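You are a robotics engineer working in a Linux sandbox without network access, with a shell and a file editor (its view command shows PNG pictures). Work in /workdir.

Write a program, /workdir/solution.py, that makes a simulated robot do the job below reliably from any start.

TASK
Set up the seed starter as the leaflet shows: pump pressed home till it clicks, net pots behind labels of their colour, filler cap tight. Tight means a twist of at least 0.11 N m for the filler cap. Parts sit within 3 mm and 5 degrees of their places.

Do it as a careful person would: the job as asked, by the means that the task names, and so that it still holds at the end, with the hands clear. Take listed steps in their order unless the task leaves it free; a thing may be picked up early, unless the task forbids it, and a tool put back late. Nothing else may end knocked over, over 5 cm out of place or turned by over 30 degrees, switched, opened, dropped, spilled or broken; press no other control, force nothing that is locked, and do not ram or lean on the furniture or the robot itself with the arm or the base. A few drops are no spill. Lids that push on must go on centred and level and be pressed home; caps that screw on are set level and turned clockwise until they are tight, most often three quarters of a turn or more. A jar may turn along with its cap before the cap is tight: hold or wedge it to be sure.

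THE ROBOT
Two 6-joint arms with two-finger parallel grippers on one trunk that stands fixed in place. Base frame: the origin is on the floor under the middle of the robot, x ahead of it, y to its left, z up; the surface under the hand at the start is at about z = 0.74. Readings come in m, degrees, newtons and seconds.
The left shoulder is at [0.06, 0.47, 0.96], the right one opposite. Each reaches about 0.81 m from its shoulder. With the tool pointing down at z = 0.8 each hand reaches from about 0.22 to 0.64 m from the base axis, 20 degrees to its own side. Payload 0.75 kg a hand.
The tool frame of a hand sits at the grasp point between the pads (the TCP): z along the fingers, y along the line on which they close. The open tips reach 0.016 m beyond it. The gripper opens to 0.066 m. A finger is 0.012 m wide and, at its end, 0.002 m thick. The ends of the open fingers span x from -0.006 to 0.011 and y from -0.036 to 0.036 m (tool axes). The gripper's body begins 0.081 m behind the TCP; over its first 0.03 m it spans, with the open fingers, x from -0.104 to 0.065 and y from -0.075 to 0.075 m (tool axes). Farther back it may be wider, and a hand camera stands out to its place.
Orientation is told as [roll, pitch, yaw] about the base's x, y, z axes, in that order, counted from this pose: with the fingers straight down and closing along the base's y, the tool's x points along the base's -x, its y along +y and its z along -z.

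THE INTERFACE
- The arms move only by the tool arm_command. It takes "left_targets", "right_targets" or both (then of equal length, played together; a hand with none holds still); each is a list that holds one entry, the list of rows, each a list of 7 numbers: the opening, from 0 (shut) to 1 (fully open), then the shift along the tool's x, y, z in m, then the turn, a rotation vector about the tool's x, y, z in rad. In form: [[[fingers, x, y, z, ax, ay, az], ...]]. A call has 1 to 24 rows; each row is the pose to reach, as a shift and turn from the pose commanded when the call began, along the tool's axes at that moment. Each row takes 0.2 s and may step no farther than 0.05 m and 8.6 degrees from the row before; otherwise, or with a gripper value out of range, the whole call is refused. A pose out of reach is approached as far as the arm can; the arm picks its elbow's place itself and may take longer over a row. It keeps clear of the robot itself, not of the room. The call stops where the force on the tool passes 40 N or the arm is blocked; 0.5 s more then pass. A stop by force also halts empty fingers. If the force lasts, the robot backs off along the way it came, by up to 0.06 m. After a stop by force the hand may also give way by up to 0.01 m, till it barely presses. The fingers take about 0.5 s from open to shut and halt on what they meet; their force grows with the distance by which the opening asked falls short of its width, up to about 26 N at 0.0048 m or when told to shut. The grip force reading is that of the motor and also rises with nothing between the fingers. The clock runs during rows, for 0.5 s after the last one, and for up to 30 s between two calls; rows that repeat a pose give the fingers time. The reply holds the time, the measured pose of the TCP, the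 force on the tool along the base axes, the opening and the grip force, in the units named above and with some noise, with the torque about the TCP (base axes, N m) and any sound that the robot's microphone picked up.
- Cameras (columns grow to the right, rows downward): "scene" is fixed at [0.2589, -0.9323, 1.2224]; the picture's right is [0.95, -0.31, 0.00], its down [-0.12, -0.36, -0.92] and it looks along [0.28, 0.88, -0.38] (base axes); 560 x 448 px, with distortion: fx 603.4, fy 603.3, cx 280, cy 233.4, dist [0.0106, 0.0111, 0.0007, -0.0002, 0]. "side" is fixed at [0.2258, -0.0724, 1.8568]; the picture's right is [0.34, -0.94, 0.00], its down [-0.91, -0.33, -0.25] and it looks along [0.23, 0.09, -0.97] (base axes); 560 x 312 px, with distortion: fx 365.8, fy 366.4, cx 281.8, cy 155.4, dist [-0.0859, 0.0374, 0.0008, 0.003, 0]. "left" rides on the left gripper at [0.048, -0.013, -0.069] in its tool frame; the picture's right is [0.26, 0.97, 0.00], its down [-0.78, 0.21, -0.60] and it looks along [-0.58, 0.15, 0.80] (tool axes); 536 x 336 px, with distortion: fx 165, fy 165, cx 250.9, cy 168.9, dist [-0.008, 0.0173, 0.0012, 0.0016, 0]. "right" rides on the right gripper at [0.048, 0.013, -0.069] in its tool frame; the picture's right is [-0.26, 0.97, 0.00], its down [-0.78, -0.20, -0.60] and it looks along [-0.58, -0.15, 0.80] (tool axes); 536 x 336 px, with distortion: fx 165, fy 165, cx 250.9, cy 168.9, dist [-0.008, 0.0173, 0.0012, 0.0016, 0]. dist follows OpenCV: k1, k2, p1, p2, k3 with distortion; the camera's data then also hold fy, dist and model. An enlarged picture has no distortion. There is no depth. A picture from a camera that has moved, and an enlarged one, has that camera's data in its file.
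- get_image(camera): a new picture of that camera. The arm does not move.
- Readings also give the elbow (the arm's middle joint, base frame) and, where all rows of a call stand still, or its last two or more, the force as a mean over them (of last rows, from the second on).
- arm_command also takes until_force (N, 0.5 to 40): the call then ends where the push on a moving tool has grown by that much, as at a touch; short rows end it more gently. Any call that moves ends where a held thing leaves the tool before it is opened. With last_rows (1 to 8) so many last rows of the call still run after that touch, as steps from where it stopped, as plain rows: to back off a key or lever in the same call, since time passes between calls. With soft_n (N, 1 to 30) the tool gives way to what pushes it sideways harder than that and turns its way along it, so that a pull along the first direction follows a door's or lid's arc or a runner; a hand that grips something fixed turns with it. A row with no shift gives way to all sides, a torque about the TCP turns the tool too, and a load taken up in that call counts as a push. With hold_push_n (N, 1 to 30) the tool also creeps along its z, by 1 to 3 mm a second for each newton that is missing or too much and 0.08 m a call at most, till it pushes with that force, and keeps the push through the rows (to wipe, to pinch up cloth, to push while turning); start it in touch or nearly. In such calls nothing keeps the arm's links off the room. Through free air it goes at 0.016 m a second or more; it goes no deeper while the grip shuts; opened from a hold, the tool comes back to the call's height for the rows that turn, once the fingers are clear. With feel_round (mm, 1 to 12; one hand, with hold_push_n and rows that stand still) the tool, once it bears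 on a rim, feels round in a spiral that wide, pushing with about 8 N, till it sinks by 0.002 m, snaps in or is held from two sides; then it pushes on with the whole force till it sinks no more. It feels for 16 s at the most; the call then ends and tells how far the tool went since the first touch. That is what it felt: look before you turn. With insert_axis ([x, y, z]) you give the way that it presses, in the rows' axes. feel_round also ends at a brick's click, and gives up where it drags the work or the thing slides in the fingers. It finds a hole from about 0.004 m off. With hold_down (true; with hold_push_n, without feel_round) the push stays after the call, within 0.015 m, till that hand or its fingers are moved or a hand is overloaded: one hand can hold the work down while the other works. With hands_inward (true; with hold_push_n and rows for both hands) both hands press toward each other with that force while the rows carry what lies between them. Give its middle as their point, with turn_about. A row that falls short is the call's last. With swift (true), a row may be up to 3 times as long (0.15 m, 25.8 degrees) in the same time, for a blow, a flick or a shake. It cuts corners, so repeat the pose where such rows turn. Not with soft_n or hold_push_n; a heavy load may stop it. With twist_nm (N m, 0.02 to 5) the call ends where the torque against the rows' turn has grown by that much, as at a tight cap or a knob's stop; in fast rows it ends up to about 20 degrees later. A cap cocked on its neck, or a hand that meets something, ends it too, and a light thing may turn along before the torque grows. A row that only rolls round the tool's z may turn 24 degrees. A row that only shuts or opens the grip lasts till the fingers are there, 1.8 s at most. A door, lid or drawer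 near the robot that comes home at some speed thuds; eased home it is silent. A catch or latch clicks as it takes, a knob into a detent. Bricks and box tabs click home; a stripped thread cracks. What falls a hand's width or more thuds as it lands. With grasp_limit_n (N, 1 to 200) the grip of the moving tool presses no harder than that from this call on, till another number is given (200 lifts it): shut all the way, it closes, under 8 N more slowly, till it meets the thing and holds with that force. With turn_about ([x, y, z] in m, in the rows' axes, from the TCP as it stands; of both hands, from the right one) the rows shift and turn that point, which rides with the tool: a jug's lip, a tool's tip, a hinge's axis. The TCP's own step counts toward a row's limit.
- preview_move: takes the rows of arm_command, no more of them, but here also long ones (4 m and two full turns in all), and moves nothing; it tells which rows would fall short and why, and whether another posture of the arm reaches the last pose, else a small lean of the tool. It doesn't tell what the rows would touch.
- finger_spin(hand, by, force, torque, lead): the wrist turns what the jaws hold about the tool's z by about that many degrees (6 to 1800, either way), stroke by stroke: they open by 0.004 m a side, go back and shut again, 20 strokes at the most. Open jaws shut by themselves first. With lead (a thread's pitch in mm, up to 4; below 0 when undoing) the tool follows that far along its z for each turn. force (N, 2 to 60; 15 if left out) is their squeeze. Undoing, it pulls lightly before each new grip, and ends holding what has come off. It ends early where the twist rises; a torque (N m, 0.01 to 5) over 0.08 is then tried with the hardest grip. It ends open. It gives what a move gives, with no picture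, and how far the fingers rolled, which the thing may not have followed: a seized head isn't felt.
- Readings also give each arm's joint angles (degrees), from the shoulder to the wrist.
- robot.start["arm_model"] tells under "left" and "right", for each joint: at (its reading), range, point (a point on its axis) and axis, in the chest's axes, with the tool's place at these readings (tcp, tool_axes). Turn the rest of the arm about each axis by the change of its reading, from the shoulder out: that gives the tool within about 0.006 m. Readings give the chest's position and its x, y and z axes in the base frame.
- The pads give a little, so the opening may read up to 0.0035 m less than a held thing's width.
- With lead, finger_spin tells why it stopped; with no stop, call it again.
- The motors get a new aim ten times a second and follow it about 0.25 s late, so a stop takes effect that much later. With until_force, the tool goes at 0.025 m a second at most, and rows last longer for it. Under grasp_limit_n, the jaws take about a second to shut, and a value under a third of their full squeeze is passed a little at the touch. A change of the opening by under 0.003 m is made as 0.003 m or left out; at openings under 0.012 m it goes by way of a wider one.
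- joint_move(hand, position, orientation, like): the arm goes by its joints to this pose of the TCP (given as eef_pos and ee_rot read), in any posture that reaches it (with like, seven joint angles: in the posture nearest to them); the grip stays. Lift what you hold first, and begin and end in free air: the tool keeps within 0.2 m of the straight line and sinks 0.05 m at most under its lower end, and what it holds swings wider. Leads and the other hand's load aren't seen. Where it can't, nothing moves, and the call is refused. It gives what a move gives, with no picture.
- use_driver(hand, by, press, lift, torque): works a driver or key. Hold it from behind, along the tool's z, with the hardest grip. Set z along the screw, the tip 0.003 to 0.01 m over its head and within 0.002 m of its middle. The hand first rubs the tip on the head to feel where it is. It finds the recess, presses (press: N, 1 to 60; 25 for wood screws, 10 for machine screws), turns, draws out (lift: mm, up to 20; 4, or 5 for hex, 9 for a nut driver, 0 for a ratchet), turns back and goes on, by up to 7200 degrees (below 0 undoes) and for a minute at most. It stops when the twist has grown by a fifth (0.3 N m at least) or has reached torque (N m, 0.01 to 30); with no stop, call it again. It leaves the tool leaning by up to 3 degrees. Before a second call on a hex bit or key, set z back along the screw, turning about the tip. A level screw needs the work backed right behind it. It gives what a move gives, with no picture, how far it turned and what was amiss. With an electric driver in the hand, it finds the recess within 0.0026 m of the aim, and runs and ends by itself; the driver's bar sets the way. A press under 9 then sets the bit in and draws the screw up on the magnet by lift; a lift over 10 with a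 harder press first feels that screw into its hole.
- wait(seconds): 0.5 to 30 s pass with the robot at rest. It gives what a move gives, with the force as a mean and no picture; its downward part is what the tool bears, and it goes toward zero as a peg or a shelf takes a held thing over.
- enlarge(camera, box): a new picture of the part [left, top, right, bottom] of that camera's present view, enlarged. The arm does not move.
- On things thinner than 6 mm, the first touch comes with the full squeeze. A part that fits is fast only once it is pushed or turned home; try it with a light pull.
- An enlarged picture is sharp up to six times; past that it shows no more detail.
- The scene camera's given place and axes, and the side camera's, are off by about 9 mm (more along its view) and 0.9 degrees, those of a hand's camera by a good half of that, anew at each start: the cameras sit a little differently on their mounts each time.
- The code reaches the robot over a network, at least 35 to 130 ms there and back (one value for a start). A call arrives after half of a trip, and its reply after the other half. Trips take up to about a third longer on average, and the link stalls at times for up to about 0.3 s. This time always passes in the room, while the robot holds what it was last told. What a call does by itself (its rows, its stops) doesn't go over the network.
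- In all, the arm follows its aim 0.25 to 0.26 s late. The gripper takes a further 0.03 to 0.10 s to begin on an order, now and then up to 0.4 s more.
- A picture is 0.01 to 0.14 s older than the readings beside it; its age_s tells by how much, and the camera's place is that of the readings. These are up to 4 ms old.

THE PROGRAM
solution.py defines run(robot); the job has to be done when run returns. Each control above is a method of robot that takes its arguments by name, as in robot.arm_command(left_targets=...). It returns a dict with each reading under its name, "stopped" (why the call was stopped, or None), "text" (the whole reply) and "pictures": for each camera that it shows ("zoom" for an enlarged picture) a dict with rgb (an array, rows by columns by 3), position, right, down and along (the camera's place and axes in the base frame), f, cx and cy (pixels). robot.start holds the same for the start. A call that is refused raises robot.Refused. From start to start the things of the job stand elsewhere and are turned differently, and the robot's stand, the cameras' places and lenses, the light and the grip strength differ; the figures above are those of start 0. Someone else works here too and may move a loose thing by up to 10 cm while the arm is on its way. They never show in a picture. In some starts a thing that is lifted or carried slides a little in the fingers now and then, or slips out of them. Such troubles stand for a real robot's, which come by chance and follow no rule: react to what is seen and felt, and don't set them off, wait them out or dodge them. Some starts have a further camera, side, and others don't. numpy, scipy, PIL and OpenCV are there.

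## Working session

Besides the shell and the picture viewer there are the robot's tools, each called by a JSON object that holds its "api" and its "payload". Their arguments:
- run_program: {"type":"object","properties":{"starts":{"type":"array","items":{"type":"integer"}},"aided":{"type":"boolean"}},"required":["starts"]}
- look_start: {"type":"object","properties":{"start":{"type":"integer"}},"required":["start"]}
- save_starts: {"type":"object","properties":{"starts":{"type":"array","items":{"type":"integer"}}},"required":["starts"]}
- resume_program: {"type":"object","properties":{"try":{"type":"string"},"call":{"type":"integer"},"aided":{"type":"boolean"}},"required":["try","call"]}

Start 0 reads:
time: 0.0
left_eef_pos: [0.4132, 0.2642, 1.0102]
left_ee_rot: [0.7, 1.1, -0.1]
left_contact_force: [-0.7, 0.3, 0.6]
left_ft_torque: [-0.01, -0.02, 0.01]
left_gripper_width: 0.066
left_gripper_force: 0.0
left_joint angles: [30.2, 10.9, 0.0, 85.4, 0.0, 85.0, 30.1]
left_elbow: [0.16, 0.4119, 1.2431]
right_eef_pos: [0.3252, -0.1382, 1.0041]
right_ee_rot: [-0.9, 0.8, 0.2]
right_contact_force: [0.0, 0.1, 0.6]
right_ft_torque: [-0.01, 0.0, 0.01]
right_gripper_width: 0.066
right_gripper_force: 0.0
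right_joint angles: [51.4, 14.0, 0.0, 82.2, 0.0, 85.0, 51.1]
right_elbow: [0.1409, -0.3679, 1.2369]
chest position: [0.0001, 0.0001, 0.9599]
chest axes: [[1.0, 0.0, 0.0], [0.0, 1.0, 0.0], [0.0, 0.0, 1.0]]
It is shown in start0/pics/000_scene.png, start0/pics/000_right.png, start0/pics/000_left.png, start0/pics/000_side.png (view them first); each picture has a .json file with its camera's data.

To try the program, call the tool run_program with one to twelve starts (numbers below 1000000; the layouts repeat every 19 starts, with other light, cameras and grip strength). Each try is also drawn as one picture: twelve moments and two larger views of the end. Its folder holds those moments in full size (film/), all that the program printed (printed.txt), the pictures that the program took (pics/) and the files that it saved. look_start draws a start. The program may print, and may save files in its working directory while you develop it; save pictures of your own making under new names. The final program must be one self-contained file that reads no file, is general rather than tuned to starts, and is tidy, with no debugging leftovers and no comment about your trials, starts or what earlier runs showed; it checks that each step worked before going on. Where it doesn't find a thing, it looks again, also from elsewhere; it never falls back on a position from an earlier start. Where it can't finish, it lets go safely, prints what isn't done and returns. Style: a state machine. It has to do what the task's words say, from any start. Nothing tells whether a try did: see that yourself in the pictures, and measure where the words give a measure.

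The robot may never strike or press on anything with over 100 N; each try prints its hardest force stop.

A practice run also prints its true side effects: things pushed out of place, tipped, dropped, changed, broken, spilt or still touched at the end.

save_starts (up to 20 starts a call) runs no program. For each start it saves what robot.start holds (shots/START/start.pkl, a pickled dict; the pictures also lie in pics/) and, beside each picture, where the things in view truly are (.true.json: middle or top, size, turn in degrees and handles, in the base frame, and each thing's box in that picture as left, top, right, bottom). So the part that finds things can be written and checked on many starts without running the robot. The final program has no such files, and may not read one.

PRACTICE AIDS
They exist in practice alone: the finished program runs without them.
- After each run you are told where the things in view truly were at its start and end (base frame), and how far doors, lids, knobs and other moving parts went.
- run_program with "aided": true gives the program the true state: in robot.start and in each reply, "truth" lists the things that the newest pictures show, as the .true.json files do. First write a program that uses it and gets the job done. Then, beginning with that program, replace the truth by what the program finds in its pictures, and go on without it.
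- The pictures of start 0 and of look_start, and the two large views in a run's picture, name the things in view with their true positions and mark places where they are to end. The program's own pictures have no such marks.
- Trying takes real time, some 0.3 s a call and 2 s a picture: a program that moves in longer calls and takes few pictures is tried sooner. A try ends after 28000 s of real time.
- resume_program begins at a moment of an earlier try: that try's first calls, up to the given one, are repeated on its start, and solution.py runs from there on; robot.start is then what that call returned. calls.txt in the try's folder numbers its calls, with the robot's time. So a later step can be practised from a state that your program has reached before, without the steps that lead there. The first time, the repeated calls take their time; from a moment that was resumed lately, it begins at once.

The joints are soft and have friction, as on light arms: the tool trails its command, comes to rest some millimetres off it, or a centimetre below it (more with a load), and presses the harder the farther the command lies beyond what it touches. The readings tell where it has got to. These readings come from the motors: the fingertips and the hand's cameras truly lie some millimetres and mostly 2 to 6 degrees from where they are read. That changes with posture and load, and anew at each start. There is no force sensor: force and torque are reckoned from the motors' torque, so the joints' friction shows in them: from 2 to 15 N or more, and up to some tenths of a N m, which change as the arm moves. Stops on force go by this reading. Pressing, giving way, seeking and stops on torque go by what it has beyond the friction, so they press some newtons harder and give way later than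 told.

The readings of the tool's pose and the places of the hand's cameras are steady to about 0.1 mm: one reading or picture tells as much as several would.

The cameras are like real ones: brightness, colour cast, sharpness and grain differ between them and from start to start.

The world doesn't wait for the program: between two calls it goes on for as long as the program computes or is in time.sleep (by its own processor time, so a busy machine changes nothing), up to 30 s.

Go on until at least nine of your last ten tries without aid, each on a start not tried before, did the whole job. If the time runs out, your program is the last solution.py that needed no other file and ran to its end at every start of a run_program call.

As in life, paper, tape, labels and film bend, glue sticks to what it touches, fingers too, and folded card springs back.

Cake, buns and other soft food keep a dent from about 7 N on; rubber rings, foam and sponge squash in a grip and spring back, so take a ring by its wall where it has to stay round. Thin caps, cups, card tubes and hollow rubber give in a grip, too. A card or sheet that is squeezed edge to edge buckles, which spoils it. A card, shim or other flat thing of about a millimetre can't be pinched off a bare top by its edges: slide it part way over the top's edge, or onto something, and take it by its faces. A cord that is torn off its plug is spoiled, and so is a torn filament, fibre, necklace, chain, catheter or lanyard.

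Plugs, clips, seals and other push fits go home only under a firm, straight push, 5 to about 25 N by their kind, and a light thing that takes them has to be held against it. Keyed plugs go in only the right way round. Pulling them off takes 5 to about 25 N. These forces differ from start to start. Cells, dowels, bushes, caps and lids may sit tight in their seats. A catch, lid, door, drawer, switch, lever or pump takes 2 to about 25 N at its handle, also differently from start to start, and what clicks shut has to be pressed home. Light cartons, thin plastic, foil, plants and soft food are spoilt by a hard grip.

```bash
cd /workdir; ls -laR . | head -60; nproc; free -g; python3 -c "import sys,cv2,numpy,scipy;print(sys.version,cv2.__version__,numpy.__version__,scipy.__version__)"; pip list 2>/dev/null
```

```text
.:
total 16
drwxr-xr-x  4 agent agent 4096 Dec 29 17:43 .
drwxr-xr-x 22 root  root  4096 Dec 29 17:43 ..
drwxr-xr-x  2 agent agent 4096 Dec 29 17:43 pics
drwxr-xr-x  3 agent agent 4096 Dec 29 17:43 start0

./pics:
total 8
drwxr-xr-x 2 agent agent 4096 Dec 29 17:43 .
drwxr-xr-x 4 agent agent 4096 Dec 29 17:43 ..

./start0:
total 12
drwxr-xr-x 3 agent agent 4096 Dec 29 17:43 .
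drwxr-xr-x 4 agent agent 4096 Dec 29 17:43 ..
drwxr-xr-x 2 agent agent 4096 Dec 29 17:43 pics

./start0/pics:
total 1312
drwxr-xr-x 2 agent agent   4096 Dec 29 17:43 .
drwxr-xr-x 3 agent agent   4096 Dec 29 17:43 ..
-rw-r--r-- 1 agent agent    272 Jan  1  1970 000_left.json
-rw-r--r-- 1 agent agent 296263 Jan  1  1970 000_left.png
-rw-r--r-- 1 agent agent    276 Jan  1  1970 000_right.json
-rw-r--r-- 1 agent agent 252673 Jan  1  1970 000_right.png
-rw-r--r-- 1 agent agent    276 Jan  1  1970 000_scene.json
-rw-r--r-- 1 agent agent 446517 Jan  1  1970 000_scene.png
-rw-r--r-- 1 agent agent    276 Jan  1  1970 000_side.json
-rw-r--r-- 1 agent agent 314022 Jan  1  1970 000_side.png
2
               total        used        free      shared  buff/cache   available
Mem:               3           0           3           0           0           3
Swap:              0           0           0
3.13.15 (main, Aug  5 2026, 12:25:43) [GCC 15.3.0] 4.12.0 2.3.5 1.16.1
```

View /workdir/start0/pics/000_scene.png

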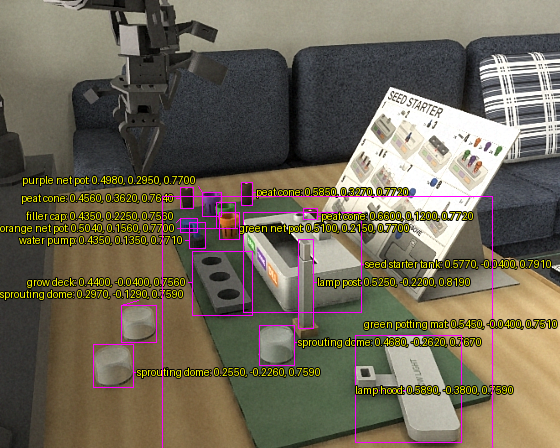

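View /workdir/start0/pics/000_side.png

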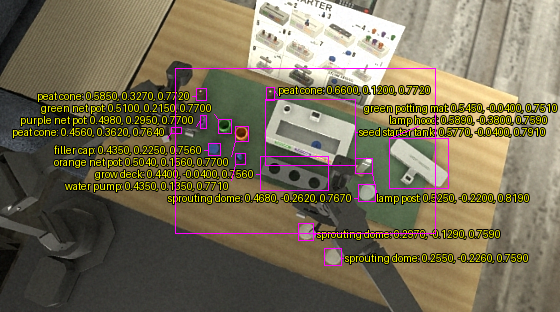

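View /workdir/start0/pics/000_left.png

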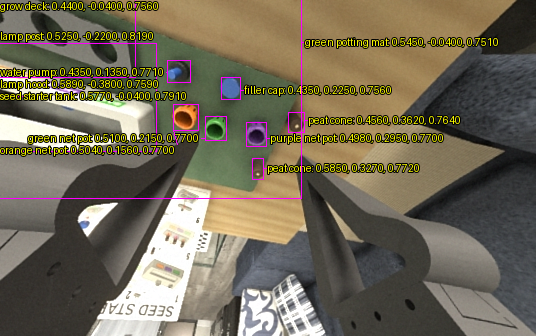

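View /workdir/start0/pics/000_right.png

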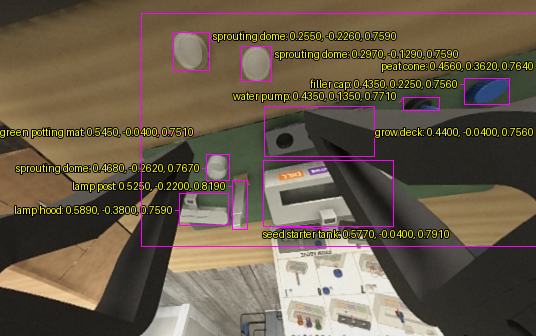

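{"api": "save_starts", "payload": {"starts": [0,1,2,3,4,5,6,7,8,9,10,11,12,13,14,15,16,17,18]}}

```text
shots/0: start.pkl, pics/000_scene.true.json, pics/000_right.true.json, pics/000_left.true.json, pics/000_side.true.json
shots/1: start.pkl, pics/000_scene.true.json, pics/000_right.true.json, pics/000_left.true.json, pics/000_side.true.json
shots/2: start.pkl, pics/000_scene.true.json, pics/000_right.true.json, pics/000_left.true.json, pics/000_side.true.json
shots/3: start.pkl, pics/000_scene.true.json, pics/000_right.true.json, pics/000_left.true.json, pics/000_side.true.json
shots/4: start.pkl, pics/000_scene.true.json, pics/000_right.true.json, pics/000_left.true.json, pics/000_side.true.json
shots/5: start.pkl, pics/000_scene.true.json, pics/000_right.true.json, pics/000_left.true.json, pics/000_side.true.json
shots/6: start.pkl, pics/000_scene.true.json, pics/000_right.true.json, pics/000_left.true.json, pics/000_side.true.json
shots/7: start.pkl, pics/000_scene.true.json, pics/000_right.true.json, pics/000_left.true.json, pics/000_side.true.json
shots/8: start.pkl, pics/000_scene.true.json, pics/000_right.true.json, pics/000_left.true.json, pics/000_side.true.json
shots/9: start.pkl, pics/000_scene.true.json, pics/000_right.true.json, pics/000_left.true.json, pics/000_side.true.json
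shots/10: start.pkl, pics/000_scene.true.json, pics/000_right.true.json, pics/000_left.true.json, pics/000_side.true.json
shots/11: start.pkl, pics/000_scene.true.json, pics/000_right.true.json, pics/000_left.true.json, pics/000_side.true.json
shots/12: start.pkl, pics/000_scene.true.json, pics/000_right.true.json, pics/000_left.true.json, pics/000_side.true.json
shots/13: start.pkl, pics/000_scene.true.json, pics/000_right.true.json, pics/000_left.true.json, pics/000_side.true.json
shots/14: start.pkl, pics/000_scene.true.json, pics/000_right.true.json, pics/000_left.true.json, pics/000_side.true.json
shots/15: start.pkl, pics/000_scene.true.json, pics/000_right.true.json, pics/000_left.true.json, pics/000_side.true.json
shots/16: start.pkl, pics/000_scene.true.json, pics/000_right.true.json, pics/000_left.true.json, pics/000_side.true.json
shots/17: start.pkl, pics/000_scene.true.json, pics/000_right.true.json, pics/000_left.true.json, pics/000_side.true.json
shots/18: start.pkl, pics/000_scene.true.json, pics/000_right.true.json, pics/000_left.true.json, pics/000_side.true.json
```

```bash
cd /workdir; cat start0/pics/*.json; ls -R shots | head -40
```

```text
{"position": [0.3661, 0.2498, 1.0808], "right": [-0.254, 0.967, 0.0177], "down": [0.7884, 0.1965, 0.583], "along": [0.5602, 0.1621, -0.8123], "f": 165.0, "cx": 250.9, "cy": 168.9, "fy": 165.0, "dist": [-0.008, 0.0173, 0.0012, 0.0016, 0], "model": "radial", "age_s": 0.051}{"position": [0.2775, -0.1242, 1.0735], "right": [0.2517, 0.9676, -0.0193], "down": [0.785, -0.1924, 0.589], "along": [0.5661, -0.1634, -0.8079], "f": 165.0, "cx": 250.9, "cy": 168.9, "fy": 165.0, "dist": [-0.008, 0.0173, 0.0012, 0.0016, 0], "model": "radial", "age_s": 0.038}{"position": [0.2589, -0.9323, 1.2224], "right": [0.9518, -0.3069, 0.0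], "down": [-0.1177, -0.3649, -0.9236], "along": [0.2834, 0.879, -0.3834], "f": 603.4, "cx": 280.0, "cy": 233.4, "fy": 603.3, "dist": [0.0106, 0.0111, 0.0007, -0.0002, 0], "model": "radial", "age_s": 0.079}{"position": [0.2258, -0.0724, 1.8568], "right": [0.3449, -0.9386, 0.0], "down": [-0.9095, -0.3342, -0.2473], "along": [0.2322, 0.0853, -0.9689], "f": 365.8, "cx": 281.8, "cy": 155.4, "fy": 366.4, "dist": [-0.0859, 0.0374, 0.0008, 0.003, 0], "model": "radial", "age_s": 0.103}shots:
0
1
10
11
12
13
14
15
16
17
18
2
3
4
5
6
7
8
9

shots/0:
pics
start.pkl

shots/0/pics:
000_left.json
000_left.png
000_left.true.json
000_right.json
000_right.png
000_right.true.json
000_scene.json
000_scene.png
000_scene.true.json
000_side.json
000_side.png
000_side.true.json

shots/1:
```

```bash
cd /workdir; python3 -c "
import pickle,json
s=pickle.load(open('shots/0/start.pkl','rb'))
for k,v in s.items():
    if k=='pictures':
        for c,p in v.items(): print(c,{a:(b.shape if hasattr(b,'shape') and len(b.shape)>1 else b) for a,b in p.items()})
    else: print(k,repr(v))
"; cat shots/0/pics/000_side.true.json
```

```text
stopped None
text 'time: 0.0\nleft_eef_pos: [0.4132, 0.2642, 1.0102]\nleft_ee_rot: [0.7, 1.1, -0.1]\nleft_contact_force: [-0.7, 0.3, 0.6]\nleft_ft_torque: [-0.01, -0.02, 0.01]\nleft_gripper_width: 0.066\nleft_gripper_force: 0.0\nleft_joint angles: [30.2, 10.9, 0.0, 85.4, 0.0, 85.0, 30.1]\nleft_elbow: [0.16, 0.4119, 1.2431]\nright_eef_pos: [0.3252, -0.1382, 1.0041]\nright_ee_rot: [-0.9, 0.8, 0.2]\nright_contact_force: [0.0, 0.1, 0.6]\nright_ft_torque: [-0.01, 0.0, 0.01]\nright_gripper_width: 0.066\nright_gripper_force: 0.0\nright_joint angles: [51.4, 14.0, 0.0, 82.2, 0.0, 85.0, 51.1]\nright_elbow: [0.1409, -0.3679, 1.2369]\nchest position: [0.0001, 0.0001, 0.9599]\nchest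 axes: [[1.0, 0.0, 0.0], [0.0, 1.0, 0.0], [0.0, 0.0, 1.0]]'
time 0.0
left_eef_pos [0.4132, 0.2642, 1.0102]
left_ee_rot [0.7, 1.1, -0.1]
left_contact_force [-0.7, 0.3, 0.6]
left_ft_torque [-0.01, -0.02, 0.01]
left_gripper_width 0.066
left_gripper_force 0.0
left_joint angles [30.2, 10.9, 0.0, 85.4, 0.0, 85.0, 30.1]
left_elbow [0.16, 0.4119, 1.2431]
right_eef_pos [0.3252, -0.1382, 1.0041]
right_ee_rot [-0.9, 0.8, 0.2]
right_contact_force [0.0, 0.1, 0.6]
right_ft_torque [-0.01, 0.0, 0.01]
right_gripper_width 0.066
right_gripper_force 0.0
right_joint angles [51.4, 14.0, 0.0, 82.2, 0.0, 85.0, 51.1]
right_elbow [0.1409, -0.3679, 1.2369]
chest position [0.0001, 0.0001, 0.9599]
chest axes [[1.0, 0.0, 0.0], [0.0, 1.0, 0.0], [0.0, 0.0, 1.0]]
scene {'position': array([ 0.2589, -0.9323,  1.2224]), 'right': array([ 0.9518, -0.3069,  0.    ]), 'down': array([-0.1177, -0.3649, -0.9236]), 'along': array([ 0.2834,  0.879 , -0.3834]), 'f': 603.4, 'cx': 280.0, 'cy': 233.4, 'fy': 603.3, 'dist': array([ 0.0106,  0.0111,  0.0007, -0.0002,  0.    ]), 'model': 'radial', 'age_s': 0.079, 'rgb': (448, 560, 3)}
right {'position': array([ 0.2775, -0.1242,  1.0735]), 'right': array([ 0.2517,  0.9676, -0.0193]), 'down': array([ 0.785 , -0.1924,  0.589 ]), 'along': array([ 0.5661, -0.1634, -0.8079]), 'f': 165.0, 'cx': 250.9, 'cy': 168.9, 'fy': 165.0, 'dist': array([-0.008 ,  0.0173,  0.0012,  0.0016,  0.    ]), 'model': 'radial', 'age_s': 0.038, 'rgb': (336, 536, 3)}
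left {'position': array([0.3661, 0.2498, 1.0808]), 'right': array([-0.254 ,  0.967 ,  0.0177]), 'down': array([0.7884, 0.1965, 0.583 ]), 'along': array([ 0.5602,  0.1621, -0.8123]), 'f': 165.0, 'cx': 250.9, 'cy': 168.9, 'fy': 165.0, 'dist': array([-0.008 ,  0.0173,  0.0012,  0.0016,  0.    ]), 'model': 'radial', 'age_s': 0.051, 'rgb': (336, 536, 3)}
side {'position': array([ 0.2258, -0.0724,  1.8568]), 'right': array([ 0.3449, -0.9386,  0.    ]), 'down': array([-0.9095, -0.3342, -0.2473]), 'along': array([ 0.2322,  0.0853, -0.9689]), 'f': 365.8, 'cx': 281.8, 'cy': 155.4, 'fy': 366.4, 'dist': array([-0.0859,  0.0374,  0.0008,  0.003 ,  0.    ]), 'model': 'radial', 'age_s': 0.103, 'rgb': (312, 560, 3)}
arm_model {'left': {'at': [30.24, 10.93, 0.0, 85.44, -0.02, 85.01, 30.07], 'range': [[-175.0, 175.0], [-104.0, 70.0], [0.0, 0.0], [2.0, 178.0], [-175.0, 175.0], [-105.0, 126.0], [-175.0, 175.0]], 'point': [[0.06, 0.47, -0.048], [0.06, 0.47, 0.0], [0.06, 0.47, 0.0], [0.1597, 0.4119, 0.2833], [0.3314, 0.3118, 0.2611], [0.4172, 0.2618, 0.25], [0.4151, 0.2631, 0.1452]], 'axis': [[0.0, 0.0, -1.0], [0.5036, 0.8639, 0.0], [0.0, 0.0, 0.0], [0.5036, 0.8639, 0.0], [-0.8586, 0.5005, 0.111], [0.5036, 0.8639, 0.0004], [0.0207, -0.0125, 0.9997]], 'slides': [False, False, False, False, False, False, False], 'tcp': [0.4132, 0.2643, 0.0503], 'tool_axes': [[-0.9998, 0.0021, 0.0199], [0.0023, 0.9999, 0.0125], [-0.0199, 0.0125, -0.9997]]}, 'right': {'at': [51.38, 14.04, 0.0, 82.24, 0.03, 84.96, 51.11], 'range': [[-175.0, 175.0], [-104.0, 70.0], [0.0, 0.0], [2.0, 178.0], [-175.0, 175.0], [-105.0, 126.0], [-175.0, 175.0]], 'point': [[0.06, -0.47, -0.0481], [0.06, -0.47, 0.0], [0.06, -0.47, 0.0], [0.1415, -0.368, 0.2766], [0.2655, -0.2127, 0.2547], [0.3276, -0.135, 0.2438], [0.3261, -0.1367, 0.1391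]], 'axis': [[0.0, 0.0, 1.0], [-0.7814, 0.6241, 0.0], [0.0, 0.0, 0.0], [-0.7814, 0.6241, 0.0], [0.6203, 0.7767, -0.1094], [-0.7813, 0.6241, 0.0005], [-0.0139, -0.0166, -0.9998]], 'slides': [False, False, False, False, False, False, False], 'tcp': [0.3249, -0.1383, 0.0441], 'tool_axes': [[-0.9999, -0.0039, 0.0131], [-0.0041, 0.9999, -0.0165], [-0.0131, -0.0166, -0.9998]]}}
{"time_s": 0.0, "things": [{"name": "seed starter tank", "centre": [0.577, -0.04, 0.791], "size": [0.25, 0.128, 0.086], "yaw": -90.0, "tilt": 0, "foot_top_z": [0.748, 0.834], "box": [265, 99, 355, 165]}, {"name": "grow deck", "centre": [0.44, -0.04, 0.756], "size": [0.2, 0.057, 0.017], "yaw": -90.0, "tilt": 0, "foot_top_z": [0.748, 0.765], "box": [260, 156, 328, 190]}, {"name": "green net pot", "centre": [0.51, 0.215, 0.77], "size": [0.04, 0.038, 0.044], "yaw": -90.0, "tilt": 0, "foot_top_z": [0.748, 0.792], "box": [218, 119, 231, 133]}, {"name": "peat cone", "centre": [0.66, 0.12, 0.772], "size": [0.027, 0.027, 0.048], "yaw": -111.0, "tilt": 0, "foot_top_z": [0.748, 0.796], "box": [266, 87, 274, 100]}, {"name": "sprouting dome", "centre": [0.255, -0.226, 0.759], "size": [0.048, 0.048, 0.038], "yaw": -157.0, "tilt": 0, "foot_top_z": [0.74, 0.778], "box": [324, 248, 341, 265]}, {"name": "purple net pot", "centre": [0.498, 0.295, 0.77], "size": [0.04, 0.038, 0.044], "yaw": -123.0, "tilt": 0, "foot_top_z": [0.748, 0.792], "box": [200, 115, 206, 128]}, {"name": "peat cone", "centre": [0.456, 0.362, 0.764], "size": [0.027, 0.027, 0.048], "yaw": 35.0, "tilt": 0, "foot_top_z": [0.74, 0.788], "box": [171, 127, 181, 133]}, {"name": "sprouting dome", "centre": [0.297, -0.129, 0.759], "size": [0.048, 0.048, 0.038], "yaw": -33.0, "tilt": 0, "foot_top_z": [0.74, 0.778], "box": [298, 223, 313, 240]}, {"name": "orange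 net pot", "centre": [0.504, 0.156, 0.77], "size": [0.04, 0.038, 0.044], "yaw": -5.0, "tilt": 0, "foot_top_z": [0.748, 0.792], "box": [235, 126, 248, 141]}, {"name": "peat cone", "centre": [0.585, 0.327, 0.772], "size": [0.027, 0.027, 0.048], "yaw": 133.0, "tilt": 0, "foot_top_z": [0.748, 0.796], "box": [196, 88, 206, 100]}, {"name": "sprouting dome", "centre": [0.468, -0.262, 0.767], "size": [0.048, 0.048, 0.038], "yaw": -84.0, "tilt": 0, "foot_top_z": [0.748, 0.786], "box": [358, 184, 375, 201]}, {"name": "lamp post", "centre": [0.525, -0.22, 0.819], "size": [0.022, 0.014, 0.142], "yaw": -90.0, "tilt": 0, "foot_top_z": [0.748, 0.89], "box": [355, 158, 372, 173]}, {"name": "lamp hood", "centre": [0.589, -0.38, 0.759], "size": [0.19, 0.105, 0.023], "yaw": 72.0, "tilt": 0, "foot_top_z": [0.748, 0.771], "box": [389, 138, 448, 188]}, {"name": "water pump", "centre": [0.435, 0.135, 0.771], "size": [0.03, 0.03, 0.047], "yaw": -90.0, "tilt": 0, "foot_top_z": [0.748, 0.795], "box": [235, 153, 245, 164]}, {"name": "filler cap", "centre": [0.435, 0.225, 0.756], "size": [0.034, 0.034, 0.016], "yaw": -90.0, "tilt": 0, "foot_top_z": [0.748, 0.764], "box": [208, 143, 220, 155]}, {"name": "green potting mat", "centre": [0.545, -0.04, 0.751], "size": [0.78, 0.3, 0.022], "yaw": -90.0, "tilt": 0, "foot_top_z": [0.74, 0.762], "box": [175, 68, 435, 233]}]}
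```

```bash
cd /workdir; mkdir -p tmp; python3 -c "
import cv2,numpy as np
for nm in ['scene','side']:
    ims=[cv2.imread(f'shots/{i}/pics/000_{nm}.png') for i in range(19)]
    print([i.shape for i in ims])
    ims=[cv2.resize(i,(560,448 if nm=='scene' else 312)) for i in ims]
    ims.append(ims[0]*0)
    cv2.imwrite(f'tmp/m_{nm}.png',np.vstack([np.hstack(ims[r*4:r*4+4]) for r in range(5)]))
"
```

```text
[(448, 560, 3), (448, 560, 3), (448, 560, 3), (448, 560, 3), (448, 560, 3), (448, 560, 3), (448, 560, 3), (448, 560, 3), (448, 560, 3), (448, 560, 3), (448, 560, 3), (448, 560, 3), (448, 560, 3), (448, 560, 3), (448, 560, 3), (448, 560, 3), (448, 560, 3), (448, 560, 3), (448, 560, 3)]
[(312, 560, 3), (312, 560, 3), (312, 560, 3), (312, 560, 3), (312, 560, 3), (312, 560, 3), (312, 560, 3), (312, 560, 3), (312, 560, 3), (312, 560, 3), (312, 560, 3), (312, 560, 3), (312, 560, 3), (312, 560, 3), (312, 560, 3), (312, 560, 3), (312, 560, 3), (312, 560, 3), (312, 560, 3)]
```

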